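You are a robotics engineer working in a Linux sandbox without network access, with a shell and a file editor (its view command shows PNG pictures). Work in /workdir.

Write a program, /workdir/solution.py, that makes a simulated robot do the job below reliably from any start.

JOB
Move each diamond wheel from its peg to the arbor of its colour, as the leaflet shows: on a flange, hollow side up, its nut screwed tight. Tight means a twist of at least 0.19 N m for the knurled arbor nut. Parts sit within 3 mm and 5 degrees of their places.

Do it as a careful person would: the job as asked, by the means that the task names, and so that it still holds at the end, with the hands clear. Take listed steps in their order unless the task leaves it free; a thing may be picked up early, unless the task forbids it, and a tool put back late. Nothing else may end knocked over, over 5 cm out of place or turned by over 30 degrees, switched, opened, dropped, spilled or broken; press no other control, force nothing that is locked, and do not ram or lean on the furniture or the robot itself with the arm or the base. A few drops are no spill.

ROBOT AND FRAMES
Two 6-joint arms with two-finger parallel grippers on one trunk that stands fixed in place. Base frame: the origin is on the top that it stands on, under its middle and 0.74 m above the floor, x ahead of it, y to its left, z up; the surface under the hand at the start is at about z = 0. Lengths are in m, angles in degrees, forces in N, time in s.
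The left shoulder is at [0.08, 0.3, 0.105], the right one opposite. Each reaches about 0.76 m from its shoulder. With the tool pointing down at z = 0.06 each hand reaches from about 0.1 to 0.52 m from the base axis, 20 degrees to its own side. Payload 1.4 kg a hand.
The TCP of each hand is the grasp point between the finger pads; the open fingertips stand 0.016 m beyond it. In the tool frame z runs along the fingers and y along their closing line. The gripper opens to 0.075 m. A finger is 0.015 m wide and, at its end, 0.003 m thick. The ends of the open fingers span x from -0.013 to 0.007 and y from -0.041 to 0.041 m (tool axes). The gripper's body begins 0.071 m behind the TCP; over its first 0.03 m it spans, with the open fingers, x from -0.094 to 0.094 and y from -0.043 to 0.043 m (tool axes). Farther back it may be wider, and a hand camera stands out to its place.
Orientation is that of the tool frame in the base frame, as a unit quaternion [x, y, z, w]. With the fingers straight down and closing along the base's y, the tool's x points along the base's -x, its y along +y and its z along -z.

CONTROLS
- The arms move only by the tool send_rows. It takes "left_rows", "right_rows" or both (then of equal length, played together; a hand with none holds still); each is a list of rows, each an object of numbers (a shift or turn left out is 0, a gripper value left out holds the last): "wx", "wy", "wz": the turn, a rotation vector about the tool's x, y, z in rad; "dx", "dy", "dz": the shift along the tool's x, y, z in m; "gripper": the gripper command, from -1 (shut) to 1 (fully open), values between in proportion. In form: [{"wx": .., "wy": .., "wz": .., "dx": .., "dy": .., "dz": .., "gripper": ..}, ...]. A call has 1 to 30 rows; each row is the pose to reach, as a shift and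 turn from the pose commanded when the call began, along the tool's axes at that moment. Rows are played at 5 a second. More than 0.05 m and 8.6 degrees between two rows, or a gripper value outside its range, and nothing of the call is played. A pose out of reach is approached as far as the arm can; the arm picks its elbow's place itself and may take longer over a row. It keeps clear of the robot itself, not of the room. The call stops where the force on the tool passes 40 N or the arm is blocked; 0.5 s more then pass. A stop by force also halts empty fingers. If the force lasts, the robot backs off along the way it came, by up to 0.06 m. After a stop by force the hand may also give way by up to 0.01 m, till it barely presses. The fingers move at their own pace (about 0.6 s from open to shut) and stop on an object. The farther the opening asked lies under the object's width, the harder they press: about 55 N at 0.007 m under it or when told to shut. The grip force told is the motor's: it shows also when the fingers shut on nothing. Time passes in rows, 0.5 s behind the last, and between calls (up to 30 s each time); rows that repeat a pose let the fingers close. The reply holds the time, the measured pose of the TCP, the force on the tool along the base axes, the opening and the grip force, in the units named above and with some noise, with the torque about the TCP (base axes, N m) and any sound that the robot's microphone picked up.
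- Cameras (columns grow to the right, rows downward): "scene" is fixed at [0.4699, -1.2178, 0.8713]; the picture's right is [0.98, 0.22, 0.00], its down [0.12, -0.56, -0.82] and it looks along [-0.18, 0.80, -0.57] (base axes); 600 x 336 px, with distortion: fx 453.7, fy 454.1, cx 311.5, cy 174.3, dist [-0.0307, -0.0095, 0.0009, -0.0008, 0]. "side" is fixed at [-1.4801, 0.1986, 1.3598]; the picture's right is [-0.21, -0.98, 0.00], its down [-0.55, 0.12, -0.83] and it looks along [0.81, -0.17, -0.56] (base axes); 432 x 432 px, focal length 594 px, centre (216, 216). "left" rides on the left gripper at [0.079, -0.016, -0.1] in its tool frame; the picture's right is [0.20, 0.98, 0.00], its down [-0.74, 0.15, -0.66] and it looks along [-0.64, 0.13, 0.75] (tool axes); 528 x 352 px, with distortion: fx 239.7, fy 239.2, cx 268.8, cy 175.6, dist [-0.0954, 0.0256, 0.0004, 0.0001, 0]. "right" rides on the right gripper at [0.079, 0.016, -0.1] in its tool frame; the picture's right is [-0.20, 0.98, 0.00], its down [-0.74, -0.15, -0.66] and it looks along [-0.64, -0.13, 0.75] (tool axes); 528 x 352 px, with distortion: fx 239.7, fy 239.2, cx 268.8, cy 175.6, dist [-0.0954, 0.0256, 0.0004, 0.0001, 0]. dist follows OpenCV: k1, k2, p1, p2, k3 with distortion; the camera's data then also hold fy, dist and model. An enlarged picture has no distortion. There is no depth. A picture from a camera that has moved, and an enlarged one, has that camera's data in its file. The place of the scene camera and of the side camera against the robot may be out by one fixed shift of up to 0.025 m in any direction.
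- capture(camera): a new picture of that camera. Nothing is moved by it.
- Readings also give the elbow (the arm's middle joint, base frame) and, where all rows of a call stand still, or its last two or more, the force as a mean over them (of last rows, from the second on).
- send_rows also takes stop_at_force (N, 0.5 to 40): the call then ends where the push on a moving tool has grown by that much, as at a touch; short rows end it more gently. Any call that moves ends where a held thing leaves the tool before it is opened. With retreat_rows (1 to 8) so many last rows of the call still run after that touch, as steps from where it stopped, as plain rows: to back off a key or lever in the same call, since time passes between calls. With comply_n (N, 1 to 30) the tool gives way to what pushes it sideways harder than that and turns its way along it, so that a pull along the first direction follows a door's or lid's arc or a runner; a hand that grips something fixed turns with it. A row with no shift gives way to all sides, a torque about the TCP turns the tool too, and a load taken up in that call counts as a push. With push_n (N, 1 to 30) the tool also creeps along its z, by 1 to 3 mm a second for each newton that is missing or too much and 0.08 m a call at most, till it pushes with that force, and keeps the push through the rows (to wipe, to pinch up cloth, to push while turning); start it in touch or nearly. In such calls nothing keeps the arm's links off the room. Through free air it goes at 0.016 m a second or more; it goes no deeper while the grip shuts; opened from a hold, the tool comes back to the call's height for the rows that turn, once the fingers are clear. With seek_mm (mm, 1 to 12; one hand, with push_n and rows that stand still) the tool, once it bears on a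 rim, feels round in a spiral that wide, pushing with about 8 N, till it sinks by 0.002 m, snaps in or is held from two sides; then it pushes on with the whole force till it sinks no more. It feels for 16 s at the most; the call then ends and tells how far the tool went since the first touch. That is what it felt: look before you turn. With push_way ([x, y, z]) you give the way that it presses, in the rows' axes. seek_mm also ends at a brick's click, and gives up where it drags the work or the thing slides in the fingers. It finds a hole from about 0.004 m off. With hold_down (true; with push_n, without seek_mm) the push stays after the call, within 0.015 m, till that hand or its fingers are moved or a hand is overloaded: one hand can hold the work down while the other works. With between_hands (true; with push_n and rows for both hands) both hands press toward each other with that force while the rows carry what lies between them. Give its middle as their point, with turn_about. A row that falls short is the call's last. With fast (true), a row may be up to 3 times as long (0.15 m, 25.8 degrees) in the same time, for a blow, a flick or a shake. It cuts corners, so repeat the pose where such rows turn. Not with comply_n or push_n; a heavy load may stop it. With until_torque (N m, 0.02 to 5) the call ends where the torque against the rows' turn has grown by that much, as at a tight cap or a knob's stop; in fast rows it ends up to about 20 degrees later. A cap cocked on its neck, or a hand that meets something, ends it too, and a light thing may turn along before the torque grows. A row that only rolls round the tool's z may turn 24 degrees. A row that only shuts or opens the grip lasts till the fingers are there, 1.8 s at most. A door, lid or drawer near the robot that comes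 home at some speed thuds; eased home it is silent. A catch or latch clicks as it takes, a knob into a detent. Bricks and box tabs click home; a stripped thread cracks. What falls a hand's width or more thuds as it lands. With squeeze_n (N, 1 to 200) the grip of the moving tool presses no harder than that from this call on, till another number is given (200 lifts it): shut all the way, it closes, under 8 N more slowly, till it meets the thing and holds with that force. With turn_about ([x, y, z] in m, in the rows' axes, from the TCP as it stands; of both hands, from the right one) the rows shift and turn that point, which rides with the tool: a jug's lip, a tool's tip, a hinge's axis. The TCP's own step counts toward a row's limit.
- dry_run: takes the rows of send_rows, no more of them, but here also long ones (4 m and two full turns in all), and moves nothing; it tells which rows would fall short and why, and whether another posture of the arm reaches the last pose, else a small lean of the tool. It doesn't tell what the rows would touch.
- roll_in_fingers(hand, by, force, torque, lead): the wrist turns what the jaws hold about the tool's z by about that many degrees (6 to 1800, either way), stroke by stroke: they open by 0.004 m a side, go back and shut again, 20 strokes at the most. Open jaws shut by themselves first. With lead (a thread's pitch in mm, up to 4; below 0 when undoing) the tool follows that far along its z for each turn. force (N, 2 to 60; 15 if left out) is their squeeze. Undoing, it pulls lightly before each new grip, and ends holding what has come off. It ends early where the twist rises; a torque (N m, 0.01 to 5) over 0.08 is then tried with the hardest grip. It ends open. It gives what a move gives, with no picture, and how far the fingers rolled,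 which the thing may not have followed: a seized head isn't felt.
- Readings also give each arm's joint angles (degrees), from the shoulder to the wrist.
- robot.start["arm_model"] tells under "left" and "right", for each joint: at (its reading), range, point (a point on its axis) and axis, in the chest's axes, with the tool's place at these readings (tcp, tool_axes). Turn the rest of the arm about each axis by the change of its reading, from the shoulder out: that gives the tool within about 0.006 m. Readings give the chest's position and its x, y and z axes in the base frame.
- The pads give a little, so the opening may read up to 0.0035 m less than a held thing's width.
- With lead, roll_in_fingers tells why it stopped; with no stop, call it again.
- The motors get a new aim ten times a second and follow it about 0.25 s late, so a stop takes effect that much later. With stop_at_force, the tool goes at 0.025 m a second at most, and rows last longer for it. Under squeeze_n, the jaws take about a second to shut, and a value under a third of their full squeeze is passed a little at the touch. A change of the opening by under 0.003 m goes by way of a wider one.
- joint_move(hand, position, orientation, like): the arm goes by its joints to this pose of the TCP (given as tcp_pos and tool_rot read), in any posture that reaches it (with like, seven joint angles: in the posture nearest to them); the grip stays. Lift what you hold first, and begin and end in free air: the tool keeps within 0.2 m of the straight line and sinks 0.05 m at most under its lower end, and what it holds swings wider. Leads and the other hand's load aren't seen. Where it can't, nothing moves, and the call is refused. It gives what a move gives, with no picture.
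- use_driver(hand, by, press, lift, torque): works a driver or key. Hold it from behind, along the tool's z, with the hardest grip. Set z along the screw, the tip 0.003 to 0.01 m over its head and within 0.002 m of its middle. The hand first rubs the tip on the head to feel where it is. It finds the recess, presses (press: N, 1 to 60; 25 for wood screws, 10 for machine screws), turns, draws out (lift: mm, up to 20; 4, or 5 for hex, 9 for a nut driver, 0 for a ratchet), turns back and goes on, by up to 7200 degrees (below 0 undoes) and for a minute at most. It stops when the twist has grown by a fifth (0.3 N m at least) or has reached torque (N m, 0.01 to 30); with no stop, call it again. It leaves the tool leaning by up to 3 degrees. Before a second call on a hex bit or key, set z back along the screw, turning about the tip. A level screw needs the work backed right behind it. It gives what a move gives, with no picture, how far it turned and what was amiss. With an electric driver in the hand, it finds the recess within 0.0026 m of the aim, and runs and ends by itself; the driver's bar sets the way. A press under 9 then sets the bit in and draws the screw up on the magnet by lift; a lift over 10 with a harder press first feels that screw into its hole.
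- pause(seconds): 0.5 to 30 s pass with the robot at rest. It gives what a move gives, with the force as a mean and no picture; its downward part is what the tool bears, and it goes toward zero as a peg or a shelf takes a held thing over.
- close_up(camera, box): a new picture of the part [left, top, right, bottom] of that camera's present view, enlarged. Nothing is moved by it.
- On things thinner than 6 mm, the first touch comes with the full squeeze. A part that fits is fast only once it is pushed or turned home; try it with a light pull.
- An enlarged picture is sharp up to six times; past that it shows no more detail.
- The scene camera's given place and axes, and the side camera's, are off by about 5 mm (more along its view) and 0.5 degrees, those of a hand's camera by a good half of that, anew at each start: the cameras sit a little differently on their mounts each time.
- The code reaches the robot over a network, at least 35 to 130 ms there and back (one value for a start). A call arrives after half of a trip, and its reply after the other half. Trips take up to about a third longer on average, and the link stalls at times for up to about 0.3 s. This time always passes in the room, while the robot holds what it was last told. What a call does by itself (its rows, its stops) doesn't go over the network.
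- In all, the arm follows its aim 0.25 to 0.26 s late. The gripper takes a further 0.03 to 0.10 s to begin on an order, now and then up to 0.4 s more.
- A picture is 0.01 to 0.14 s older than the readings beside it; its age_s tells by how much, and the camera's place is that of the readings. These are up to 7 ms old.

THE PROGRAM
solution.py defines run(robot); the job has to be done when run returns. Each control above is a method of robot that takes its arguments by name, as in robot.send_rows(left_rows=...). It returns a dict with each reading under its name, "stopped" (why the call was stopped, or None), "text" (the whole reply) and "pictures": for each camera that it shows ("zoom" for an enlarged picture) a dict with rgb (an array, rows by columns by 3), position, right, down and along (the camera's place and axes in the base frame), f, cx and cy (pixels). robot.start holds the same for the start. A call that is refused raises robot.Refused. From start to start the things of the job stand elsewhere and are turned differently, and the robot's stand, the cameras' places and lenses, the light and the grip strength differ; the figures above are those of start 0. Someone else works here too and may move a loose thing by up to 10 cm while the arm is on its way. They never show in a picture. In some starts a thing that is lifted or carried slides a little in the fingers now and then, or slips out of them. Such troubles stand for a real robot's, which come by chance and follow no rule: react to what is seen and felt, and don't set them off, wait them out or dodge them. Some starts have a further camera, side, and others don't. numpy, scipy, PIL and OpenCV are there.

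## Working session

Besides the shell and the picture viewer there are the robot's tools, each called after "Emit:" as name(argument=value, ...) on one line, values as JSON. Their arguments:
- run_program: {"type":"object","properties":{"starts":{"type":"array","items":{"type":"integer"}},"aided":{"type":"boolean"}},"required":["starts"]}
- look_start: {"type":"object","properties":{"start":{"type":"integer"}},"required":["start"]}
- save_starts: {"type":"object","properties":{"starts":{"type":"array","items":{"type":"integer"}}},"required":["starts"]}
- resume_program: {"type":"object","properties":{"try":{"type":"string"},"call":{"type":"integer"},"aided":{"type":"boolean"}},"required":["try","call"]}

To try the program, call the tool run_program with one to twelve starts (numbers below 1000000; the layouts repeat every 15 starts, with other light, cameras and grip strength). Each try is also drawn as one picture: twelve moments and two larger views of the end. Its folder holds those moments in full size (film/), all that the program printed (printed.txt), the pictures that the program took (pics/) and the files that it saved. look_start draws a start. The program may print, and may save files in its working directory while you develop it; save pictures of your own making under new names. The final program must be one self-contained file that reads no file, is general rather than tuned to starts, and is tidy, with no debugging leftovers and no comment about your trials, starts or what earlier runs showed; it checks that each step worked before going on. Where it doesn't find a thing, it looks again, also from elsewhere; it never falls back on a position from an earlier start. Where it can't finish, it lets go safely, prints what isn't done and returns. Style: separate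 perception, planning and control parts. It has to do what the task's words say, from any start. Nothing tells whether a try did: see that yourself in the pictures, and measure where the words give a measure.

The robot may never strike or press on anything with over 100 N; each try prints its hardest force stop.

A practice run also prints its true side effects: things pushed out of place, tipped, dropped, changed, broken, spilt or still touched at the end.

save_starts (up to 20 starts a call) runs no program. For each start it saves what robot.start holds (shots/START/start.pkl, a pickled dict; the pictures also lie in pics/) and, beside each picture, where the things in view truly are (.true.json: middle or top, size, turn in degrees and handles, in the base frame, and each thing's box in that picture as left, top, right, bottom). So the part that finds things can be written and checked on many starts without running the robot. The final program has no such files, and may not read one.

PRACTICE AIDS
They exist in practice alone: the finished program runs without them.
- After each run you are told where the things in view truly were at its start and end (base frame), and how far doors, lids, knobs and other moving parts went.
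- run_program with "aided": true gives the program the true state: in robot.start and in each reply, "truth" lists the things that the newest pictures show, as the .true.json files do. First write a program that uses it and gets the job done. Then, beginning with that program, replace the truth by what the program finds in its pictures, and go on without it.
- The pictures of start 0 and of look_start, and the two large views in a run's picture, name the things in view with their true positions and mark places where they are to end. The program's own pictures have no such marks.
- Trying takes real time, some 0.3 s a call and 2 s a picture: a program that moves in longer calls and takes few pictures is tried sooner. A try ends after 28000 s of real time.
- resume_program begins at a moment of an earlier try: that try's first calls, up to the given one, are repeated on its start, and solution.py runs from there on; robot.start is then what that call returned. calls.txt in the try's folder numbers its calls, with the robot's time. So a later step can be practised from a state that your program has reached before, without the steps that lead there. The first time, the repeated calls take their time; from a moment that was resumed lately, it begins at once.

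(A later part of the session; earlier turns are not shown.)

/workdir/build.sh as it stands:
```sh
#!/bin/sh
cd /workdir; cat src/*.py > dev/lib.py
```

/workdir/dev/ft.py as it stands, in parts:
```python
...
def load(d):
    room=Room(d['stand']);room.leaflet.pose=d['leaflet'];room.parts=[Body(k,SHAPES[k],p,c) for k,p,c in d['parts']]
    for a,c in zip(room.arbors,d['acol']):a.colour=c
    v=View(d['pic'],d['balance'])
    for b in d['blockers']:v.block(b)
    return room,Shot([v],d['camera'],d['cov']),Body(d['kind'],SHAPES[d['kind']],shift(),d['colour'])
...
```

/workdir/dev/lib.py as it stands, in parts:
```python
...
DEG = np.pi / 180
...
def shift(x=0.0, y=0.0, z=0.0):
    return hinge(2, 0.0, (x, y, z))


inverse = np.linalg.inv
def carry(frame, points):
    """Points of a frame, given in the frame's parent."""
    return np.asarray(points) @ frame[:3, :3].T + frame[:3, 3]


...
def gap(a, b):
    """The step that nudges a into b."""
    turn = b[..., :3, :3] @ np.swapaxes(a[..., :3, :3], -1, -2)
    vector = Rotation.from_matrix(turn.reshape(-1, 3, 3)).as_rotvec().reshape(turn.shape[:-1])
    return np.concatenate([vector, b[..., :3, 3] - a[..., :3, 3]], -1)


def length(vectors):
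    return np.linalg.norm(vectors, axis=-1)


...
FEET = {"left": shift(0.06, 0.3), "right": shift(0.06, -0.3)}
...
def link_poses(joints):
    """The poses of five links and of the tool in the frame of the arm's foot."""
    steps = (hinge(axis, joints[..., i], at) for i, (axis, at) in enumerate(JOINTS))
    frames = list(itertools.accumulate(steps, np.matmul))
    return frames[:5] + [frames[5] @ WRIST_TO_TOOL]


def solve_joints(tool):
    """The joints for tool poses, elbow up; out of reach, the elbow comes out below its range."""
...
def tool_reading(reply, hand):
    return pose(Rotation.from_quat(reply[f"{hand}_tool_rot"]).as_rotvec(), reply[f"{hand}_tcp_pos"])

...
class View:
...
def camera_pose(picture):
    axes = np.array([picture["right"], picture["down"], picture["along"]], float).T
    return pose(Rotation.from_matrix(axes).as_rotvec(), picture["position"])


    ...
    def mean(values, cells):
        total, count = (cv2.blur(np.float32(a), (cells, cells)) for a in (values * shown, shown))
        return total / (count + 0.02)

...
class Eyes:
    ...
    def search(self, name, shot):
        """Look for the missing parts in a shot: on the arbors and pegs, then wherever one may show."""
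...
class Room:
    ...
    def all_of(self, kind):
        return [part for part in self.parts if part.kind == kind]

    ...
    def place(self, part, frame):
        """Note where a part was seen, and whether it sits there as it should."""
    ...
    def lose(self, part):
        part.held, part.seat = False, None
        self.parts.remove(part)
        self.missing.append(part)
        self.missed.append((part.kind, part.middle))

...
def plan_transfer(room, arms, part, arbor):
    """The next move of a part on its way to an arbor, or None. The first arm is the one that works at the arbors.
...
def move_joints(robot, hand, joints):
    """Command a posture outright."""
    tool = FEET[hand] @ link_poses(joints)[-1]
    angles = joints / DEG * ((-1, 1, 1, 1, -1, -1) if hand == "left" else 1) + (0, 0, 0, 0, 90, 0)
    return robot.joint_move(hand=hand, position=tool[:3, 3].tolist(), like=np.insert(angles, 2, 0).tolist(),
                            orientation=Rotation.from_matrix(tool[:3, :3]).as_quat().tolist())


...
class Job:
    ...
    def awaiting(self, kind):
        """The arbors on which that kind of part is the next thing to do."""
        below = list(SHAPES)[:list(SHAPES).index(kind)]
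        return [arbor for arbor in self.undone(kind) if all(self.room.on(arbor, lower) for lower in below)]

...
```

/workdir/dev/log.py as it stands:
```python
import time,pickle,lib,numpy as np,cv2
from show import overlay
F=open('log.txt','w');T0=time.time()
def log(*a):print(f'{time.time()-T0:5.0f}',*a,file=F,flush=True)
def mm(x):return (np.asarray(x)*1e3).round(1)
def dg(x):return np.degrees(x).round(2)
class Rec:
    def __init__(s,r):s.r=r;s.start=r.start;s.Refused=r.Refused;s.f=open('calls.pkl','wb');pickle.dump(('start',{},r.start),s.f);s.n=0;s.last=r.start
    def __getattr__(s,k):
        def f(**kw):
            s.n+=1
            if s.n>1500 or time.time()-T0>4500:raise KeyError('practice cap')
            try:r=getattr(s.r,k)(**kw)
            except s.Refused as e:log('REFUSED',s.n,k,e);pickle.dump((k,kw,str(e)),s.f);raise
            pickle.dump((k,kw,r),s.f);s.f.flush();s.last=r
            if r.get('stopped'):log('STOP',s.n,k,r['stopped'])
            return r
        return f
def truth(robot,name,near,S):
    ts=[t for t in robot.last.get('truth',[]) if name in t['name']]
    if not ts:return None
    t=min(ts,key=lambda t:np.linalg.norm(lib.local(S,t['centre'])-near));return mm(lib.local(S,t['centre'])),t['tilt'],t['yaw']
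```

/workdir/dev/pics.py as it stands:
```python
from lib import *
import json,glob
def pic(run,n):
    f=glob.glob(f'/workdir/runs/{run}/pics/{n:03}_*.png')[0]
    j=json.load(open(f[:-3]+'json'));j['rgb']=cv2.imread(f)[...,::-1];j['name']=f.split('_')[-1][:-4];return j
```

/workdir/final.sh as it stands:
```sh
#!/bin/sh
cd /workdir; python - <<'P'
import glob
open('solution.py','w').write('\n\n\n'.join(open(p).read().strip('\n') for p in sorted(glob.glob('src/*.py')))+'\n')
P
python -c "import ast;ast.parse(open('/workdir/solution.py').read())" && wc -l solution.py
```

```bash
cd /workdir && cat src/55_motion.py; cat dev/stub.py; cat res
```

```text
# ------------------------------------------------------------------- planning: motions

# Balls (x, y, z, radius) in millimetres that cover a finger, from its inner face, and the gripper.
FINGER_BALLS = np.array([(x, y, z, r) for z, y, r, xs in (
    (13.3, 1.5, 2.2, (-4, 0, 4.3)), (6, 2, 3.5, (-9, -3, 3.5)), (-4, 2.5, 5, (-15, -6, 2.5)),
    (-17, 4, 7.5, (-26, -13, 1)), (-34, 8, 12, (-40, -21, -2)), (-56, 11, 18, (-58, -32, -7))) for x in xs])
PALM_BALLS = np.array(
    [(x, y, z, r) for x, z, r in ((-86, -72, 20), (-70, -94, 33), (-28, -94, 33)) for y in (-32, 0, 32)]
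    + [(-44, 0, -128, 40), (-44, 0, -166, 46), (5, 0, -118, 18), (45, 0, -112, 18)])
CLEAR = 12 * MM                      # kept free round the arm while it travels
BODY_MARGIN = 20 * MM                # more round the robot's own body
CRUISE = 58 * MM                     # above anything that lies loose on the bench


def spaced(corners, step):
    """Joints along a chain of corners, at most that far apart."""
    parts = [np.linspace(a, b, 2 + int(abs(b - a).max() / step))[1:] for a, b in zip(corners, corners[1:])]
    return np.vstack([corners[0]] + parts)


def travel(a, b):
    """Roughly how far the hand goes between two postures."""
    return length((a - b) * (0.35, 0.3, 0.25, 0.15, 0.12, 0.05))


def retreats(joints):
    """Postures swung back towards the front, and drawn in."""
    folded = np.array((0, -35, 80, 70, 0, 0)) * DEG
    return np.array([joints * (0.7, 1, 1, 1, 1, 1), joints * (1, 0, 0, 0, 0, 1) + folded])


def cheapest_way(cost):
    """The nodes from the first to the second of a graph; none if they are not joined."""
    reached, before = dijkstra(cost, indices=1, return_predecessors=True)
    way = [0] if np.isfinite(reached[0]) else []
    while way and way[-1] != 1:
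        way.append(before[way[-1]])
    return way


class Mover:
    """Finds free postures and routes for one arm."""

    def __init__(self, room, name, model):
        self.room, self.name, self.model = room, name, model
        self.other_arm = np.zeros((0, 3)), np.zeros(0)
        self.shunned = []            # postures that have failed

    def hand_balls(self, opening, load=None):
        """Centres in the tool's frame and radii; load is a held part with its pose in that frame."""
        balls = [FINGER_BALLS * (1, side, 1, 1) * MM + (0, side * opening / 2, 0, 0) for side in (1, -1)]
        balls += [PALM_BALLS * MM, np.r_[carry(self.model.mount, (0, 0, -0.012)), 0.026]]
        if load:
            balls.append(np.pad(carry(load[1], load[0].shape.skin), ((0, 0), (0, 1))))
        balls = np.vstack(balls)
        return balls[:, :3], balls[:, 3]

    def balls(self, joints, hand, as_read=False):
        """Balls that cover the arm, the hand's last: in the room, or where the robot itself takes them to be."""
        links = [FEET[self.name] @ link for link in link_poses(joints)] if as_read else self.model.links(joints)
        shoulder, elbow, wrist, knuckle = (link[..., :3, 3] for link in links[1:5])
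        crook = elbow - 0.06 * links[2][..., :3, 0]
        motor = knuckle - 0.055 * links[3][..., :3, 0]
        rods = (shoulder, elbow, (0.3, 0.55, 0.8, 1)), (crook, wrist, (0.1, 0.35, 0.6, 0.8, 1)), (wrist, motor, (1,))
        arm = np.stack([a + t * (b - a) for a, b, along in rods for t in along], -2)
        held = hand[0] @ np.swapaxes(links[5][..., :3, :3], -1, -2) + links[5][..., None, :3, 3]
        return np.concatenate([arm, held], -2), np.r_[np.full(arm.shape[-2], 0.048), hand[1]]

    def clearance(self, joints, hand, ignore=(), bench=0.0):
        """For each posture, the least room round the arm; for the fingertips the bench counts as lower by that much."""
        centres, radii = self.balls(joints, hand)
        room = np.minimum(self.room.space(centres, ignore), centres[..., 2] + bench * (radii < 6 * MM)) - radii
        upper_arm, rest = centres[..., :3, :], centres[..., 3:, :]
        as_read = self.balls(joints, hand, as_read=True)[0][..., 3:, :]
        body = np.minimum(trunk_distance(local(self.room.trunk.pose, rest)), trunk_distance(as_read))
        for centre, size in zip(*self.other_arm):
            if size > 0.015:
                body = np.minimum(body, length(rest - centre) - size - 0.02)
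        body = np.where(radii[3:] > 0, body - radii[3:], np.inf)
        body = np.maximum(0.37 * (body + 4 * MM), body - BODY_MARGIN)
        own = length(rest[..., 7:, None, :] - upper_arm[..., None, :, :]).min(-1) - 0.05 - radii[10:]
        failed = travel(joints[..., None, :], np.reshape(self.shunned, (-1, 6))) - (12 + 4 * len(self.shunned)) * MM
        return np.concatenate([room[..., 2:], body, own, failed], -1).min(-1)

    def hooked(self, joints, hand):
        """Which postures are caught behind the trunk, so that the arm can neither swing back nor draw in."""
        caught = abs(joints[:, 0]) > 55 * DEG
        if caught.any():
            ways = np.linspace(joints[caught], retreats(joints[caught]), 9)
            centres, radii = self.balls(ways, hand, as_read=True)
            room = (trunk_distance(centres) - radii)[..., 3:].min(-1)
            caught[caught] = (room < np.minimum(room[0], BODY_MARGIN + CLEAR) - 2 * MM).any(0).all(0)
        return caught

    def height(self, joints, hand):
        """For each posture, how high the lowest point of the hand and its load is."""
        centres, radii = self.balls(joints, hand)
        return (centres[..., 2] - radii)[..., 10:].min(-1)

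    def lifted(self, joints):
        """Postures with the hand raised from this one, swung back or drawn in."""
        tool = self.model.tool(joints)
        across = self.model.links(joints)[1][:3, 1]
        tries = [nudge(tool, np.r_[-tilt * DEG * across, 0, 0, rise])
                 for rise in (0.025, 0.05, 0.085) for tilt in (0, 10, 22)]
        return np.vstack([self.model.joints_for(np.array(tries)), *np.linspace(joints, retreats(joints), 4)[1:]])

    def route(self, start, goal, hand):
        """Corners of a short way between two postures that keeps clear, or None."""
        random = np.random.default_rng(0)
        ends = np.vstack([self.lifted(start), self.lifted(goal)])
        ends = np.vstack([start, goal, ends[joint_room(ends) > 2 * DEG]])
        mix, scatter = random.random((2, 220, 1))
        more = random.choice(ends, 220) * mix + random.choice(ends, 220) * (1 - mix)
        more += random.normal((0, -16, 0, -12, 0, 0), (24, 24, 24, 24, 10, 50), (220, 6)) * DEG * scatter
        drops = self.height(more[::2], hand) - CRUISE - random.uniform(0.005, 0.06, 110)
        more[::2] = self.model.joints_for(pose(at=-UP * drops[:, None]) @ self.model.tool(more[::2]))
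        more = more[joint_room(more) > 2 * DEG]
        nodes = np.vstack([ends, more[self.clearance(more, hand) > 2 * CLEAR]])
        tight = np.minimum(self.clearance(nodes[:2], hand), CLEAR) - 1.5 * MM
        cost = travel(nodes[:, None], nodes) + 0.03 + self.fall(nodes, hand)
        cost = (cost + cost.T) / 2
        checked = np.zeros(cost.shape, bool)
        for patience in range(200, 0, -1):
            way = cheapest_way(cost)
            legs = [(a, b) for a, b in zip(way, way[1:]) if not checked[a, b]]
            if not legs or (patience < 170 and cheapest_way(np.where(checked, cost, np.inf))):
                break
            for a, b in legs:
                checked[a, b] = checked[b, a] = True
                cost[a, b] = cost[b, a] = cost[a, b] + self.toll(nodes[[a, b]], nodes[:2], tight, hand)
        way = cheapest_way(np.where(checked, cost, np.inf))
        return nodes[way] if way else None

    def toll(self, leg, ends, tight, hand):
        """The extra cost of a leg for going low or near things; the route's ends may be tight."""
        joints = spaced(leg, 2 * DEG)
        room = self.clearance(joints, hand)
        needed = np.minimum((tight + 0.25 * travel(joints[:, None], ends)).min(1), CLEAR)
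        if (room < needed).any():
            return np.inf
        low, near = self.height(joints, hand) < CRUISE, np.clip(2 - room / CLEAR, 0, 1)
        rates = 4 * low + 3 * near + 10 * self.fall(joints, hand)
        return length(np.diff(self.model.tool(joints)[:, :2, 3], axis=0)) @ rates[1:]

    def fall(self, joints, hand):
        """A cost for holding a part higher than it has to go."""
        return 2 * np.maximum(self.height(joints, hand) - STUD_TOP - 2 * CLEAR, 0) * (hand[1] == 0).any()

    def rest_posture(self):
        """A high posture, with the upper arm upright, that faces away from the arbors."""
        postures = np.array([(swing, 0, 42, 82, 0, 0) for swing in range(-90, 91, 15)]) * DEG
        room = np.minimum(self.clearance(postures, self.hand_balls(FULL_OPENING)), 0.04)
        return postures[np.argmax(20 * room + length(self.model.tool(postures)[:, :2, 3]) - 0.1 * abs(postures[:, 0]))]

    def viewpoint(self, points, weights, random):
        """A free posture from which the hand's camera sees much of some points, from a new angle."""
        postures = random.uniform((-100, -25, 50, 35, -40, -105), (100, 50, 120, 78, 40, 105), (1500, 6)) * DEG
        tools = self.model.tool(postures)
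        postures = postures[(abs(tools[:, 2, 3] - 0.21) < 0.08) & (tools[:, 2, 2] < -0.6)]
        postures = postures[self.clearance(postures, self.hand_balls(FULL_OPENING)) > 0.045]
        cameras = self.model.tool(postures) @ self.model.lens()
        shown = np.array([well_shown(camera, points) for camera in cameras])
        earlier = np.array([reading for reading, *_ in self.model.sightings if reading is not None]).reshape(-1, 6)
        novelty = 0.3 + length(postures[:, None, 3:] - earlier[-4:, 3:]).min(1, initial=1)
        best = np.argsort(-novelty * (shown @ weights))[:8]
        gains = [novelty[i] * weights[shown[i]] @ self.room.in_sight(points[shown[i]], cameras[i, :3, 3]) for i in best]
        return postures[best[np.argmax(gains)]]
import sys;sys.path.insert(0,"/workdir/dev")
from wrap import run
#!/bin/sh
printf 'import sys;sys.path.insert(0,"/workdir/dev")\nimport wrap\ndef run(r):wrap.resume(r,"%s",%s,"%s",%s)\n' $1 $2 $3 $4 > /workdir/solution.py
```

```bash
cd /workdir && ./build.sh; cd dev && python - <<'P'
from pics import *
import glob,os
for run in ['035_start137','035_start138','029_start122','035_start142','035_start140','035_start139','035_start143','035_start141','035_start136','035_start133']:
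    fs=sorted(glob.glob(f'/workdir/runs/{run}/pics/*_right.json'))
    j0=json.load(open(fs[0]))
    # nominal mount
    R=np.array([[-0.20,0.98,0],[-0.74,-0.15,-0.66],[-0.64,-0.13,0.75]]).T
    u,_,vt=np.linalg.svd(R);M=np.eye(4);M[:3,:3]=u@vt;M[:3,3]=(0.079,0.016,-0.1)
    out=[]
    for f in fs:
        j=json.load(open(f));T=camera_pose(j)@inverse(M)
        q=solve_joints(inverse(FEET['right'])@T)/DEG
        if q[2]<48: out.append(f"{os.path.basename(f)[:3]} q={q.round().astype(int)} z={T[2,3]:.3f} r={length(T[:2,3]-(0.06,-0.3)):.3f}")
    print(run,*out,sep='\n   ')
P
cd ..; grep -l "did not get to" runs/*/printed.txt | tr '\n' ' '; echo; grep -l "passed its limit" runs/*/printed.txt | tr '\n' ' '
```

```text
035_start137
   290 q=[15 49 43 73  4 20] z=0.085 r=0.487
   476 q=[-10  53  39  71 -13 109] z=0.104 r=0.565
   494 q=[ 0 50 42 54  4  4] z=0.101 r=0.568
035_start138
   171 q=[71 59 36 57  3  0] z=0.050 r=0.570
   336 q=[11 49 43 81  2  1] z=0.091 r=0.455
   518 q=[ 0 57 33 61  2 -2] z=0.078 r=0.564
029_start122
   280 q=[15 48 44 73  4 20] z=0.087 r=0.484
   461 q=[-10  53  41  73 -13 109] z=0.085 r=0.550
035_start142
   119 q=[  71   52   45   75   10 -107] z=0.070 r=0.529
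   193 q=[ 39  44  47  80  -1 -20] z=0.105 r=0.444
   329 q=[  4  50  44  63  -5 -16] z=0.080 r=0.526
   406 q=[ 4 60 38 28  4  4] z=0.091 r=0.669
035_start140
   149 q=[63 58 37 48 14 18] z=0.071 r=0.603
035_start139
   358 q=[ 2 50 45 63  0  3] z=0.069 r=0.521
   437 q=[ 6 52 47 38 -2  0] z=0.083 r=0.611
035_start143
   133 q=[74 50 47 70  0 -1] z=0.060 r=0.487
   414 q=[ 9 56 38 41 -3 -5] z=0.094 r=0.627
035_start141
   122 q=[ 62  51  47  80  -7 107] z=0.063 r=0.500
   325 q=[-8 52 42 67 -1  0] z=0.070 r=0.516
035_start136
   270 q=[14 52 37 74  0  5] z=0.093 r=0.502
   441 q=[ 5 52 42 55  8 17] z=0.081 r=0.566
035_start133
   433 q=[ 2 55 37 55 -2 -1] z=0.085 r=0.580
runs/026_start85/printed.txt runs/027_start1037/printed.txt runs/028_start101/printed.txt runs/028_start107/printed.txt runs/029_start127/printed.txt runs/035_start137/printed.txt runs/035_start138/printed.txt 
runs/014_start7/printed.txt runs/016_start2/printed.txt runs/018_start1007/printed.txt runs/025_start92/printed.txt runs/027_start1037/printed.txt runs/028_start107/printed.txt runs/029_start122/printed.txt runs/035_start137/printed.txt 
```

```bash
cd /workdir && for r in 028_start107 025_start92 026_start85 028_start101; do echo "== $r"; n=$(grep -n -E "did not get to|passed its limit" runs/$r/log.txt | head -1 | cut -d: -f1); sed -n "$((n-14)),$((n+3))p" runs/$r/log.txt | cut -c7-230; done
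```

```text
== 028_start107
#259 t362 STEP wheel
#259 t362 PLAN red wheel [130. 145. 24.] -> red arbor ('right', (0.75), (10.0), (24.0), ([15., 49., 42., 73., 5., 20.]), ([ 0., 0., 42.])) 1.0s
#259 t362 == reach_for
#260 t364  jaws 24.0 24.2
#260 t364  route 2 [15. 49. 42. 73. 5. 20.] 0.1s
#262 t368  mv r [-34.7 41.4 -55.4 10.4 1.9 17.6] err [ 0.1 -0.5 -0.4 0.6 0.1 0.4] [-0.8 -0.5 5.3] F [-10.7, -2.6, -5.8] tw 0.01 w 24.2
#264 t368  look r True [-0.35 0.78 -0.98] [-3.7 -5.4 -2.4] 0.3s
#264 t368 MEASURE red wheel True 0.88 [128.9 143.9 24. ] moved [-1.1 -1.1 0. ] lean 0.12 seat peg true-seen [ 0.5 0.4 -0. ] tilt 0 yaw -39.0
#265 t371  mv r [ 0. 0. 0. -1.8 0. 0. ] err [ 0.1 0.5 -0.5 0.5 -0.1 0. ] [-1.6 0. -1.9] F [10.5, 3.0, 3.5] tw -0.04 w 24.2
#265 t371  trim None [-2.3 0.4 0.6]
#266 t374  mv r [-0.1 -0.1 7.1 -6.2 0.3 -1.4] err [ 0. 0.7 -0.3 0.2 0.1 0. ] [-0.1 -0. -4. ] F [4.1, 1.7, 0.8] tw -0.0 w 24.2
#267 t376  mv r [ 0. -0.2 0. 0. 0. 0. ] err [ 0. -0. -1.1 -0.2 -0. -0. ] [2.1 4.2 4.9] F [-1.3, 0.0, -0.4] tw -0.02 w 24.2
#267 t376  trim None [2.3 4.4 4.9]
#268 t378  mv r [ 0. 3.2 -13.3 10.1 0. 0. ] err [-0.1 -1.2 -0.6 -5. -0.1 -0.1] [12.1 19.2 14.4] F [-6.6, -2.1, -3.3] tw 0.03 w 24.2
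#268 t378 PRINT Setback: the fingers did not get to the red wheel.
#268 t378 STEP
#268 t378 STEP wheel
#268 t378 PLAN red wheel [128.9 143.9 24. ] -> red arbor ('right', (0.64), (10.0), (24.0), ([ 24., 47., 44., 73., -5., -40.]), ([ 0., 0., 42.])) 0.8s
== 025_start92
#379 t719 PLAN nut [301.4 80.7 0. ] -> green arbor ('right', (1.53), (-15.0), (62.0), ([-10., 54., 39., 73., -13., 108.]), ([-130., 0., 55.])) 0.4s
#379 t719 == reach_for
#380 t721  jaws 62.0 62.1
#380 t721  route 3 [-10. 54. 39. 73. -13. 108.] 0.8s
#382 t729  mv r [-40.8 38.5 -46.9 1.6 -14.2 114.7] err [ 0. -0.1 0.9 -1.8 0.2 0.2] [ 3.6 2. -3. ] F [-7.3, 1.5, -2.8] tw -0.05 w 62.1
#384 t729  look r True [-0.11 0.29 0.12] [-3.9 -3.1 -2.5] 0.2s
#384 t729 MEASURE nut True 0.83 [301.7 82.2 -1.3] moved [ 0.3 1.5 -1.3] lean 0.07 seat None true-seen [-1.2 -1.5 1.3] tilt 0 yaw 155.0
#385 t732  mv r [ 0. 0. 0. -0.6 -1. 0. ] err [ 0. 0.3 -1.8 0.7 0.3 -0. ] [2.9 1. 5.7] F [8.3, -2.1, 4.1] tw -0.0 w 62.1
#386 t734  mv r [0. 0. 0. 0.6 0. 0. ] err [-0. -0.7 0.1 -1.2 -0. 0. ] [3.9 2.7 7.1] F [-7.9, 0.5, -3.4] tw -0.04 w 62.1
#386 t734  trim None [ 5. 2.3 10.6]
#387 t736  mv r [ 0.2 1.7 5.3 -3.6 0.4 0. ] err [-0. 0.4 0.1 -0.4 -0.2 -0.2] [ 0.4 0.5 -3.6] F [-3.5, 0.6, -1.8] tw -0.04 w 62.1
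#388 t738  mv r [ 0. -0.2 0. 0. 0. 0. ] err [ 0. 0.4 -1.3 0.8 0.1 0. ] [0.9 0.6 2.3] F [8.9, -1.6, 2.1] tw -0.03 w 62.1
#389 t741  mv r [0. 0.2 0. 0.4 0. 0. ] err [-0. -0.8 0.6 1. -0.1 0. ] [-3.9 -3.1 4.2] F [-3.6, 2.2, -1.4] tw -0.02 w 62.1
#389 t741  trim None [-4.1 -3. 4.2]
STOP 390 send_rows stopped in row 10 (right hand): the force on the tool passed its limit at 40 N (the readings are from after the stop); the commanded pose is now the measured one
#390 t744 PRINT Setback: the right arm was stopped: stopped in row 10 (right hand): the force on the tool passed its limit at 40 N (the readings are from after the stop); the commanded pose is now the measured one.
#390 t744 STEP
#392 t748  mv r [ 0. -6.7 0. 0. 0. 0. ] err [-0. 0.4 0.5 0.5 -0. -0. ] [-2.7 -2. -6.9] F [5.1, -0.4, 1.0] tw 0.05 w 62.1
== 026_start85
#406 t739  look r False [0. 0. 0.] [0. 0. 0.] 0.4s
#406 t739 MEASURE nut True 0.86 [370.5 61.4 45.5] moved [-0.7 5. -2.7] lean 155.65 seat None true-seen [-2.2 -3.9 1.5] tilt 159 yaw 164.0
#406 t739  trim None [ 0.8 -1.8 2.9]
#407 t742  mv r [ 3.4 5.3 -3. -2.9 5.4 2.5] err [-0.1 -0.4 0. 0.4 -0.1 -0.6] [ 0.2 -1.3 3.6] F [-6.6, 1.6, -1.8] tw -0.02 w 62.0
#408 t745  mv r [ 0. 0.8 0. -0.8 -0.8 0. ] err [-0. -0.8 0.1 0.4 0.6 0. ] [ 0.1 -2.2 6. ] F [-11.7, 3.0, -2.7] tw 0.01 w 62.0
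#409 t747  mv r [ 0. 0.7 0. -0.6 -0.6 0. ] err [-0.2 -0.6 -0.2 0.5 -0.3 -0.1] [ 0.3 -1.2 5.8] F [-10.7, 3.4, -1.1] tw -0.02 w 62.0
#410 t749  mv r [ 0. 0.7 0. -0.4 0. 0. ] err [-0.1 -0.6 -0.2 0.3 -0. -0. ] [ 0.6 -0.4 6.6] F [-11.9, 4.5, -0.9] tw 0.02 w 62.0
#411 t751  mv r [ 0. 0.7 0. 0. -0.6 0. ] err [-0. -1.2 1. -0.6 0.4 0.1] [ 0.7 -1.4 6.2] F [4.0, -1.8, 3.7] tw 0.06 w 62.0
#412 t754  mv r [ 0. 0.7 0. -0.5 -0.5 0. ] err [-0.1 -0.3 -0.4 -0.2 -0.4 0. ] [2.4 1.3 6.3] F [-2.5, 1.2, 0.6] tw -0.05 w 62.0
#413 t756  mv r [0. 0.6 0. 0.5 0. 0. ] err [ 0. -0.3 -0.5 -0.2 0.1 -0. ] [2.9 1.4 6.3] F [-9.6, 2.0, -1.6] tw -0.02 w 62.0
#414 t758  mv r [0. 0.5 0. 0.6 0. 0. ] err [ 0.1 -0.6 0.1 -0.7 -0. 0.1] [1.8 2.5 6.1] F [-4.5, 0.6, -0.2] tw -0.01 w 62.0
#415 t760  mv r [0. 0.5 0. 0.6 0. 0. ] err [-0. -0.6 0.2 -0.7 -0. -0. ] [2.5 0.9 5.7] F [3.8, -1.9, 1.9] tw 0.05 w 62.0
#415 t760  trim None [1.9 1.8 6. ]
#416 t763  mv r [-2. -5.3 2.4 3.8 -0.9 -2. ] err [ 0.1 -0.1 -0.2 1.5 -0.3 -0.2] [-5.4 -0.4 -0. ] F [2.3, -1.4, 0.6] tw 0.08 w 62.0
#416 t763 PRINT Setback: the fingers did not get to the nut.
#416 t763 STEP
#417 t766  mv r [ 0. 3.2 -17. 13.8 0. 0. ] err [-0. 0.6 0.2 1. 0. 0. ] [-3.8 -2.1 -8.3] F [-8.6, 3.0, -4.7] tw 0.04 w 62.0
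#417 t766 STEP nut
== 028_start101
#100 t123 == reach_for
#101 t126  jaws 75.0 74.9
#101 t126  route 3 [92. 31. 80. 47. -2. -8.] 0.4s
#103 t131  mv r [ 29.2 20. -17.8 -26.2 -1.6 -8. ] err [-0. -0.4 -0.3 0.5 -0. 0.1] [ 0.3 -0.2 4.2] F [0.0, -2.0, -0.4] tw -0.02 w 74.9
#105 t131  look r False [0. 0. 0.] [0. 0. 0.] 0.3s
#105 t131 MEASURE flange True 0.81 [-379. 52.6 0.8] moved [-1.9 -2.3 0.8] lean 0.32 seat None true-seen [ 2.8 2. -0.8] tilt 0 yaw -99.0
#106 t134  mv r [ 0. 0. 0. 0. -1.1 0. ] err [ 0. -0.2 0.2 -0.2 0.2 -0. ] [0.6 0.2 0.4] F [0.9, -0.8, -0.8] tw 0.0 w 74.9
#106 t134  trim None [0.4 0.5 3.6]
#107 t135  mv r [ 0.5 1.4 5.4 -6.8 0.9 0.2] err [-0. -0.4 -1.1 1.8 -0.4 0.1] [ 0.3 -1.7 7.1] F [1.1, 0.4, 3.9] tw -0.05 w 74.9
#109 t137  mv r [ 0. 1.4 0. -0.8 0. 0. ] err [-0.1 -1.4 0. 0.7 -0.1 0. ] [ 1. -0.6 9.7] F [-0.3, -2.6, 1.5] tw -0.02 w 74.9
#111 t138  mv r [ 0. 1.4 0. -0.7 0. 0. ] err [-0. -1.3 -0. 0.7 -0. -0. ] [ 0.8 -0.6 9.8] F [0.5, -1.9, 0.6] tw 0.0 w 74.9
#113 t140  mv r [ 0. 1.4 0. -0.7 0. 0. ] err [-0. -1.4 0. 0.7 -0. -0. ] [ 0.8 -0.6 9.7] F [1.1, -5.5, -0.2] tw 0.01 w 74.9
#113 t140  trim None [ 0.7 -0.8 9.7]
#115 t143  mv r [-0.1 -1.2 -5.5 6.7 -0. -0.1] err [-0. 0.7 -0.5 0.1 -0.1 -0.1] [-0.9 1. -3. ] F [0.5, 1.9, -0.4] tw -0.02 w 74.9
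#115 t143 PRINT Setback: the fingers did not get to the flange.
#115 t143 STEP
#116 t146  mv r [-0.1 -0.3 -8.5 8.8 -0. -0.1] err [-0. 0.3 0.1 -0.3 -0. -0. ] [-0.3 0.8 -3. ] F [0.6, -2.7, -2.3] tw -0.02 w 74.9
#116 t146 STEP flange
```

```bash
cd /workdir && python - <<'P'
import re,glob,numpy as np
rows=[]
for f in sorted(glob.glob('runs/0[23]*/log.txt')):
    if int(f.split('/')[1][:3])<22: continue
    plan=None;trim=None;nm=0
    for l in open(f):
        m=re.search(r"PLAN (\w+ )?(\w+) .*\('(\w+)', \(([-\d.]+)\), \(([-\d.]+)\), \(([-\d.]+)\), \(\[([^\]]*)\]",l)
        if m: plan=(m[2],float(m[5]),np.array([float(x) for x in m[7].split(',')]));trim=None;nm=0;continue
        if plan is None: continue
        if ' mv ' in l: nm+=1
        m=re.search(r"trim None \[([^\]]*)\]",l)
        if m: trim=np.array([float(x) for x in m[1].split()])
        if ('== take' in l or 'did not get to' in l) and trim is not None:
            rows.append((f.split('/')[1],plan[0],plan[1],plan[2],np.linalg.norm(trim),nm));plan=None
print(len(rows))
e=np.array([r[3][2] for r in rows]);t=np.array([r[4] for r in rows]);n=np.array([r[5] for r in rows])
for a,b in ((0,36),(36,39),(39,42),(42,45),(45,50),(50,60),(60,80),(80,200)):
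    k=(e>=a)&(e<b)
    if k.any():print(a,b,k.sum(),np.round(np.percentile(t[k],(50,90,100)),1),n[k].mean().round(1))
for r in rows:
    if r[3][2]<44 and r[4]>3: print(r)
P
```

```text
481
0 36 4 [1.1 1.6 1.7] 6.8
36 39 10 [1.1 1.6 1.7] 6.6
39 42 19 [1.3 3.1 6.6] 6.5
42 45 26 [1.1 1.6 7. ] 6.0
45 50 30 [1.2 1.8 2.4] 6.1
50 60 91 [1.2 1.8 6.5] 5.1
60 80 70 [ 1.1  1.6 11.2] 4.7
80 200 231 [1.  1.4 9.8] 4.1
('027_start1037', 'nut', -15.0, array([-10.,  55.,  39.,  74., -13., 108.]), np.float64(6.562773803811922), 8)
('028_start107', 'wheel', 10.0, array([15., 49., 42., 73.,  5., 20.]), np.float64(6.975672010638115), 5)
('028_start113', 'nut', 40.0, array([ 9., 57., 39., 40., -3., -5.]), np.float64(4.59782557302906), 11)
```

```bash
cd /workdir && python - <<'P'
import re,glob,numpy as np,collections
C=collections.defaultdict(lambda:collections.Counter())
for f in sorted(glob.glob('runs/0[23]*/log.txt')):
    if int(f.split('/')[1][:3])<22: continue
    if int(f.split('/')[1].split('start')[1].split('_')[0])>=1000: continue
    key=None
    for l in open(f):
        m=re.search(r"PLAN (\w+ )?(\w+) .*\('(\w+)', \(([-\d.]+)\), \(([-\d.]+)\), \(([-\d.]+)\), \(\[([^\]]*)\]",l)
        if m: key=(m[2],float(m[5]));C[key]['n']+=1;continue
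        if key and 'PRINT Setback' in l:
            C[key][re.sub(r'.*(left the tool|did not \w+ \w+|free way|limit|slipped|short|cannot).*',r'\1',l.strip())[-20:]]+=1;key=None
for k in sorted(C):
    if abs(k[1])<=45:print(k,dict(C[k]))
P
sed -n 1,200p dev/wrap.py | grep -n "def \|pickle" 
```

```text
('flange', -45.0) {'n': 2}
('flange', -35.0) {'n': 8, 'did not come along': 3}
('flange', -30.0) {'n': 14, 'opped: out of reach.': 9, 'free way': 1, 'did not come along': 1}
('flange', -25.0) {'n': 1, 'opped: out of reach.': 1}
('flange', -20.0) {'n': 4}
('flange', -15.0) {'n': 2}
('flange', -10.0) {'n': 7, 'free way': 3}
('flange', -5.0) {'n': 13, 'free way': 3}
('flange', 0.0) {'n': 74, 'free way': 4, 'left the tool': 5, 'rought to its arbor.': 1}
('flange', 5.0) {'n': 32, 'free way': 4}
('flange', 10.0) {'n': 2}
('flange', 15.0) {'n': 13, 'left the tool': 1, 'free way': 2}
('flange', 20.0) {'n': 3, 'opped: out of reach.': 1, 'did not get to': 1}
('flange', 25.0) {'n': 3, 'free way': 2}
('flange', 30.0) {'n': 4, 'did not get to': 1}
('flange', 35.0) {'n': 5, 'left the tool': 1}
('flange', 40.0) {'n': 4, 'did not come along': 2, 'opped: out of reach.': 2}
('nut', -45.0) {'n': 3, 'left the tool': 1}
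('nut', -20.0) {'n': 1}
('nut', -15.0) {'n': 4, 'limit': 2}
('nut', -10.0) {'n': 2, 'left the tool': 1}
('nut', -5.0) {'n': 1}
('nut', 0.0) {'n': 46, 'left the tool': 1}
('nut', 5.0) {'n': 11, 'did not come down': 1}
('nut', 10.0) {'n': 3}
('nut', 15.0) {'n': 1}
('nut', 20.0) {'n': 10, 'left the tool': 1}
('nut', 25.0) {'n': 2}
('nut', 30.0) {'n': 9, 'did not get tight': 1}
('nut', 35.0) {'n': 3, 'left the tool': 1}
('nut', 40.0) {'n': 6}
('wheel', -5.0) {'n': 4}
('wheel', 0.0) {'n': 35}
('wheel', 5.0) {'n': 30}
('wheel', 10.0) {'n': 8, 'did not get to': 1}
('wheel', 15.0) {'n': 3, 'left the tool': 1}
10:def true_parts(robot):
16:def near_truth(part):
21:def wrap(cls,name,before=None,after=None):
23:    def g(*a,**k):
29:def L(*a):
31:def snap(tag,room):
34:def install():
36:    def a_follow(r,j,t,arm,c,*a,**k):L('  mv',arm.name[0],dg(c[-1]-j).round(1),'err',dg(arm.joints-c[-1]).round(1),mm(arm.tool[:3,3]-arm.model.tool(c[-1])[:3,3]),'F',G['robot'].last[arm.name+'_force'],'tw',round(arm.twist,2),'w',mm(arm.opening))
45:    def a_look(sh,b,t,eyes,arm,focus=None):
49:    def a_fit(r,b,t,*a,**k):G['support']=r[0]
51:    def a_measure(r,b,t,e,arm,part):
54:    def a_load(r,b,t,e,arm,*a):
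57:    def a_ident(r,b,t,e,shot,part,spot):
62:    def a_search(r,b,t,e,name,shot):G['shot']=shot;L('SEARCH missing',[str(p) for p in e.room.missing],f'{t:.1f}s');snap('search',e.room)
64:    def a_plan(r,b,t,room,arms,part,arbor):
70:    def b_step(job,*a):
73:        try:pickle.dump(job,open(f'o/{r.n:04}_job.pkl','wb'))
77:    def say(*a):
81:def begin(robot):
84:def run(robot):
90:def resume(robot,run,n,kind,steps):
92:    job=pickle.load(open(f'/workdir/runs/{run}/o/{n:04}_job.pkl','rb'))
101:def afresh(robot,kinds=('flange',),names=('scene','left','right')):
```

```bash
cd /workdir && cat > solution.py <<'P'
import sys;sys.path.insert(0,"/workdir/dev")
from lib import *
np.set_printoptions(precision=1,suppress=True,linewidth=200)
def run(robot):
    h='right'
    def show(tag,r,c):
        q=solve_joints(inverse(FEET[h])@tool_reading(r,h))
        print(tag,'cmd',c/DEG,'read-cmd',(q-c)/DEG,'J',np.array(r[h+'_joint angles']),'F',r[h+'_force'],r['stopped'],r['text'][:0])
        return q
    q=solve_joints(inverse(FEET[h])@tool_reading(robot.start,h))
    show('start',robot.start,q)
    c=q+np.array((0,-2,0,0,0,0))*DEG
    r=move_joints(robot,h,c);show('jm',r,c)
    def go(n,tag):
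        nonlocal c
        path=np.linspace(c,n,2+int(abs(n-c).max()/(3*DEG)))[1:]
        path=np.vstack([path,[n]*3])[-30:]
        mv=gap(np.eye(4),inverse(link_poses(c)[-1])@link_poses(path)[-1])
        r=robot.send_rows(right_rows=[dict(zip(("wx","wy","wz","dx","dy","dz"),m)) for m in mv.tolist()])
        c=n;show(tag,r,c)
    for base in (c.copy(),c*(1,1,1,1,1,0.5),c*(1,1,1,1,0,0),c*(1,1,1,1,0,0)+np.array((0,0,0,-20,0,0))*DEG,c*(1,1,1,1,0,0)+np.array((0,-20,25,0,0,0))*DEG):
        go(base,'base')
        for d in (2,-2,2,-2,0):go(base+np.eye(6)[3]*d*DEG,f'w{d:+}')
P
```

```text
(no output)
```

Emit:
resume_program(try="035_start137", call=425)

```text
start 137: the program ran to its end; ended at 821 s after 31 calls; force stops 0; side effects: none; picture: runs/036_start137/film.png
truly, at the start (base frame, m): backing flange middle [0.145, -0.199, 0.007], turned 21.0 degrees; green diamond wheel middle [0.449, -0.053, 0.038], turned -45.0 degrees; backing flange middle [0.109, 0.032, 0.007], turned 135.0 degrees; red diamond wheel middle [0.541, -0.145, 0.038], turned -45.0 degrees; backing flange middle [0.061, 0.134, 0.007], turned 172.0 degrees; blue diamond wheel middle [0.357, 0.039, 0.038], turned -45.0 degrees; knurled arbor nut middle [0.379, -0.418, 0.022], turned -180.0 degrees; knurled arbor nut middle [0.231, -0.297, 0.022], turned 84.0 degrees; knurled arbor nut middle [0.616, -0.311, 0.022], turned 155.0 degrees; wheel magazine leaflet middle [0.559, 0.088, 0.133], turned -42.0 degrees; clamp disc middle [0.679, -0.445, 0.013], turned -5.0 degrees; grinding segment middle [0.73, -0.578, 0.049], turned 45.0 degrees
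truly, at the end (base frame, m): backing flange middle [0.438, -0.248, 0.035], turned 22.0 degrees; green diamond wheel middle [0.255, -0.064, 0.056], turned -28.0 degrees; backing flange middle [0.346, -0.156, 0.035], turned 83.0 degrees; red diamond wheel middle [0.346, -0.156, 0.056], turned -4.0 degrees; backing flange middle [0.254, -0.064, 0.035], turned 128.0 degrees; blue diamond wheel middle [0.438, -0.248, 0.056], turned -45.0 degrees; knurled arbor nut middle [0.346, -0.156, 0.072], turned -127.0 degrees; knurled arbor nut middle [0.438, -0.247, 0.072], turned 47.0 degrees; knurled arbor nut middle [0.616, -0.311, 0.022], turned 155.0 degrees; clamp disc middle [0.679, -0.445, 0.013], turned -5.0 degrees; grinding segment middle [0.73, -0.578, 0.049], turned 45.0 degrees; grinding segment middle [0.758, -0.55, 0.049], turned 45.0 degrees; grinding segment middle [0.785, -0.523, 0.049], turned 45.0 degrees; grinding segment middle [0.813, -0.495, 0.049], turned 45.0 degrees; segment holder middle [0.799, -0.509, 0.011], turned -45.0 degrees; grinding segment middle [0.84, -0.468, 0.049], turned 45.0 degrees
 
w-2 cmd [-10.   51.1  38.7  69.   -0.    0. ] read-cmd [ 0.  -0.   0.2  1.5 -0.7  0.5] J [-9.9 51.2  0.  38.7 70.5 89.3  0.5] F [-11.0, 1.6, -4.2] None 
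w+2 cmd [-10.   51.1  38.7  73.    0.    0. ] read-cmd [-0.1  1.   0.4 -0.7 -0.8  0.5] J [-10.   52.2   0.   39.1  72.2  89.3   0.5] F [11.9, -1.8, 3.3] None 
w-2 cmd [-10.   51.1  38.7  69.   -0.    0. ] read-cmd [ 0.   0.8  0.4  0.8 -0.7  0.5] J [-10.   51.9   0.   39.1  69.8  89.3   0.5] F [6.3, -1.6, 1.5] None 
w+0 cmd [-10.   51.1  38.7  71.    0.    0. ] read-cmd [-0.   0.9  0.1 -0.9 -0.8  0.5] J [-9.9 52.   0.  38.9 70.  89.3  0.5] F [8.0, -1.7, 1.7] None 
base cmd [-10.   51.1  38.7  51.    0.    0. ] read-cmd [ 0.1  0.3  0.9  1.1 -0.8  0.4] J [-9.9 51.4  0.  39.5 52.1 89.3  0.4] F [-7.6, 1.0, -2.7] None 
w+2 cmd [-10.   51.1  38.7  53.    0.    0. ] read-cmd [ 0.   0.5  0.2 -0.5 -0.8  0.4] J [-9.9 51.7  0.  38.9 52.5 89.3  0.4] F [4.3, -0.6, 1.1] None 
w-2 cmd [-10.   51.1  38.7  49.    0.    0. ] read-cmd [-0.1  0.2  0.4  1.5 -0.9  0.3] J [-10.   51.3   0.   39.2  50.4  89.2   0.4] F [-9.1, 2.2, -3.4] None 
w+2 cmd [-10.   51.1  38.7  53.    0.    0. ] read-cmd [-0.1  0.8 -0.1 -1.4 -0.8  0.4] J [-10.   51.9   0.   38.7  51.5  89.2   0.4] F [11.0, -1.6, 3.0] None 
w-2 cmd [-10.   51.1  38.7  49.    0.    0. ] read-cmd [-0.1  0.5  0.7  0.8 -0.8  0.3] J [-10.1  51.6   0.   39.4  49.8  89.2   0.4] F [-1.5, 0.4, -1.4] None 
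w+0 cmd [-10.   51.1  38.7  51.    0.    0. ] read-cmd [ 0.   0.4  0.7 -1.2 -0.6  0.4] J [-10.   51.7   0.   39.1  50.   89.3   0.4] F [2.1, -0.8, -0.7] None 
base cmd [-10.   31.1  63.7  71.    0.    0. ] read-cmd [ 0.   1.3 -0.1 -1.4 -0.6  0.6] J [-9.9 32.4  0.  63.7 69.5 89.4  0.5] F [11.6, -1.4, 3.0] None 
w+2 cmd [-10.   31.1  63.7  73.    0.    0. ] read-cmd [ 0.   1.3  0.  -1.3 -0.7  0.5] J [-10.   32.4   0.   63.8  71.6  89.3   0.5] F [7.3, -1.4, 0.9] None 
w-2 cmd [-10.   31.1  63.7  69.    0.    0. ] read-cmd [-0.   1.4 -0.1  1.4 -0.7  0.5] J [-10.   32.4   0.   63.9  70.1  89.3   0.5] F [3.7, -0.6, 0.0] None 
w+2 cmd [-10.   31.1  63.7  73.    0.    0. ] read-cmd [-0.1  1.2  0.2 -0.7 -0.7  0.4] J [-10.   32.3   0.   63.9  72.2  89.3   0.5] F [0.1, 0.3, -2.2] None 
w-2 cmd [-10.   31.1  63.7  69.    0.    0. ] read-cmd [-0.1  1.1  0.2  1.2 -0.7  0.4] J [-10.1  32.3   0.   63.9  70.2  89.3   0.4] F [3.8, 0.0, -0.6] None 
w+0 cmd [-10.   31.1  63.7  71.    0.    0. ] read-cmd [ 0.   1.2  0.2 -0.7 -0.6  0.4] J [-9.9 32.3  0.  63.9 70.3 89.4  0.5] F [2.3, -0.1, -0.8] None
```

```bash
cd /workdir && head -17 runs/036_start137/printed.txt; ./final.sh
```

```text
start cmd [-10.   53.1  38.7  71.  -13.4 108.6] read-cmd [0. 0. 0. 0. 0. 0.] J [-10.   53.1   0.   38.8  70.9  76.5 108.6] F [-14.9, 3.3, -4.7] None 
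jm cmd [-10.   51.1  38.7  71.  -13.4 108.6] read-cmd [ 0.   2.7 -0.9  1.  -0.1 -0. ] J [ -9.9  53.7   0.   38.2  71.8  76.5 108.6] F [12.1, -2.7, 0.1] None 
base cmd [-10.   51.1  38.7  71.  -13.4 108.6] read-cmd [ 0.   2.3 -0.2  0.6 -0.   0. ] J [ -9.9  53.6   0.   38.2  71.8  76.5 108.6] F [9.8, -2.4, 1.1] None 
w+2 cmd [-10.   51.1  38.7  73.  -13.4 108.6] read-cmd [-0.1  1.8  0.1 -0.4 -0.1  0.1] J [-10.   52.9   0.   39.   72.4  76.5 108.6] F [10.8, -2.2, 2.5] None 
w-2 cmd [-10.   51.1  38.7  69.  -13.4 108.6] read-cmd [-0.1  1.6  0.5  0.7 -0.1  0.1] J [-10.   52.8   0.   39.1  69.7  76.5 108.5] F [14.3, -2.6, 2.8] None 
w+2 cmd [-10.   51.1  38.7  73.  -13.4 108.6] read-cmd [-0.1  1.1  1.5 -1.5  0.   0. ] J [-10.   52.3   0.   40.1  71.5  76.5 108.6] F [1.0, 0.0, -2.1] None 
w-2 cmd [-10.   51.1  38.7  69.  -13.4 108.6] read-cmd [-0.1  0.2 -0.4  1.3 -0.1 -0. ] J [-10.   51.6   0.   37.8  70.6  76.5 108.5] F [-5.4, 0.8, -2.2] None 
w+0 cmd [-10.   51.1  38.7  71.  -13.4 108.6] read-cmd [-0.   1.  -0.5  0.  -0.1 -0. ] J [-10.   52.2   0.   38.2  71.   76.5 108.6] F [10.3, -2.1, 2.9] None 
base cmd [-10.   51.1  38.7  71.  -13.4  54.3] read-cmd [-0.   1.  -0.7  0.1 -0.   0.9] J [-10.   52.    0.   38.3  70.9  76.5  55.1] F [10.1, -1.8, 3.7] None 
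w+2 cmd [-10.   51.1  38.7  73.  -13.4  54.3] read-cmd [-0.1  0.7  0.7 -1.  -0.1  0.4] J [-10.1  51.8   0.   39.5  71.9  76.5  54.8] F [-4.4, 1.2, -3.8] None 
w-2 cmd [-10.   51.1  38.7  69.  -13.4  54.3] read-cmd [-0.   1.   0.2  0.5 -0.   0.6] J [-10.   52.2   0.   38.8  69.6  76.5  54.8] F [12.0, -2.4, 3.4] None 
w+2 cmd [-10.   51.1  38.7  73.  -13.4  54.3] read-cmd [-0.   1.   0.2 -1.8 -0.   0.5] J [-10.   52.2   0.   38.7  71.3  76.5  54.8] F [13.1, -1.7, 3.3] None 
w-2 cmd [-10.   51.1  38.7  69.  -13.4  54.3] read-cmd [-0.   0.8  0.7  1.1 -0.1  0.4] J [-10.   52.    0.   39.2  70.1  76.5  54.7] F [3.7, -0.9, 0.6] None 
w+0 cmd [-10.   51.1  38.7  71.  -13.4  54.3] read-cmd [-0.1  0.3  0.2 -0.6 -0.   0.5] J [-10.   51.6   0.   38.7  70.6  76.5  54.7] F [-2.4, 1.3, -2.1] None 
base cmd [-10.   51.1  38.7  71.   -0.    0. ] read-cmd [-0.   0.3  0.7 -0.3 -1.1  0.5] J [-10.   51.5   0.   39.4  70.7  88.9   0.6] F [-7.0, 1.5, -3.9] None 
w+2 cmd [-10.   51.1  38.7  73.    0.    0. ] read-cmd [-0.1  0.5 -0.2 -1.1 -1.2  0.5] J [-10.   51.4   0.   38.8  71.7  88.9   0.5] F [-5.7, 0.2, -3.0] None 
w-2 cmd [-10.   51.1  38.7  69.   -0.    0. ] read-cmd [ 0.  -0.   0.2  1.5 -0.7  0.5] J [-9.9 51.2  0.  38.7 70.5 89.3  0.5] F [-11.0, 1.6, -4.2] None 
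2226 solution.py
```

```bash
cd /workdir/dev && cat ed.py; cat > t_stretch.py <<'P'
import wrap,pickle,glob,sys
from lib import *
import lib
f=sorted(glob.glob('/workdir/runs/031_start76/o/*_job.pkl'))
job=pickle.load(open(f[-6],'rb'));room=job.room
nut=[p for p in room.all_of('nut') if not p.seat][0]
arb=job.awaiting('nut')
print([str(a) for a in arb], room.trunk.at)
for x,y in ((0.52,-0.36),(0.55,-0.33),(0.57,-0.36),(0.59,-0.29),(0.616,-0.311),(0.623,-0.304),(0.634,-0.28),(0.656,-0.314),(0.678,-0.204),(0.7,-0.25),(0.73,-0.264)):
    at=carry(room.trunk.pose,np.array((x,y,0)))*(1,1,0)
    for p in room.all_of('nut'):
        if p is not nut and not p.seat: room.lose(p)
    room.place(nut,shift(*at))
    out=[]
    for a in arb:
        t=plan_transfer(room,job.arms,nut,a)
        out.append(t and (round(t.pick.grip.tilt/DEG),(t.pick.joints/DEG).round().astype(int).tolist(),bool(t.goal.arbor)))
    print(x,y,*out)
P
python t_stretch.py 2>&1 | tail -14
```

```text
import glob,os
def rep(old,new,count=1):
    hits=[p for p in sorted(glob.glob('/workdir/src/*.py')) if old in open(p).read()]
    n=sum(open(p).read().count(old) for p in hits)
    assert n==count,(n,old)
    for p in hits:
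        s=open(p).read();open(p,'w').write(s.replace(old,new))
def between(a,b,new):
    hits=[p for p in sorted(glob.glob('/workdir/src/*.py')) if a in open(p).read()];assert len(hits)==1,(hits,a)
    s=open(hits[0]).read();assert s.count(a)==1,a
    i=s.index(a);j=s.index(b,i+1) if b else len(s)
    open(hits[0],'w').write(s[:i]+new+s[j:])
import atexit;atexit.register(lambda:os.system('/workdir/build.sh'))
['green arbor', 'red arbor', 'blue arbor'] [-0.3592 -0.1357  0.    ]
0.52 -0.36 (0, [-13, 44, 56, 78, -1, 83], True) (0, [-13, 44, 56, 78, -1, 83], True) (5, [-11, 48, 48, 79, 3, 48], True)
0.55 -0.33 (-5, [-11, 46, 53, 78, -6, 100], True) (-5, [-11, 46, 53, 78, -6, 100], True) (10, [-4, 54, 36, 78, -1, 2], True)
0.57 -0.36 (-10, [-15, 51, 46, 79, -11, 104], True) (-10, [-15, 51, 46, 79, -11, 104], True) (15, [-7, 55, 35, 73, -1, -1], True)
0.59 -0.29 (20, [1, 52, 41, 65, -1, -1], True) (20, [1, 52, 41, 65, -1, -1], True) (20, [1, 52, 41, 65, -1, -1], True)
0.616 -0.311 (25, [-2, 54, 39, 60, -2, -3], True) (25, [-2, 54, 39, 60, -2, -3], True) (25, [-2, 54, 39, 60, -2, -3], True)
0.623 -0.304 (30, [-1, 48, 51, 49, -6, -9], True) (30, [-1, 48, 51, 49, -6, -9], True) (30, [-1, 48, 51, 49, -6, -9], True)
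0.634 -0.28 (30, [1, 53, 43, 52, -5, -7], True) (30, [1, 53, 43, 52, -5, -7], True) (30, [1, 53, 43, 52, -5, -7], True)
0.656 -0.314 (35, [-2, 53, 44, 45, -2, -3], False) (35, [-2, 53, 44, 45, -2, -3], False) (35, [-2, 53, 44, 45, -2, -3], False)
0.678 -0.204 (50, [1, 61, 34, 46, -38, -40], False) (50, [1, 61, 34, 46, -38, -40], False) (50, [1, 61, 34, 46, -38, -40], False)
0.7 -0.25 (45, [5, 56, 44, 33, 2, 2], False) (45, [5, 56, 44, 33, 2, 2], False) (45, [5, 56, 44, 33, 2, 2], False)
0.73 -0.264 (50, [3, 61, 38, 29, 1, 1], False) (50, [3, 61, 38, 29, 1, 1], False) (50, [3, 61, 38, 29, 1, 1], False)
```

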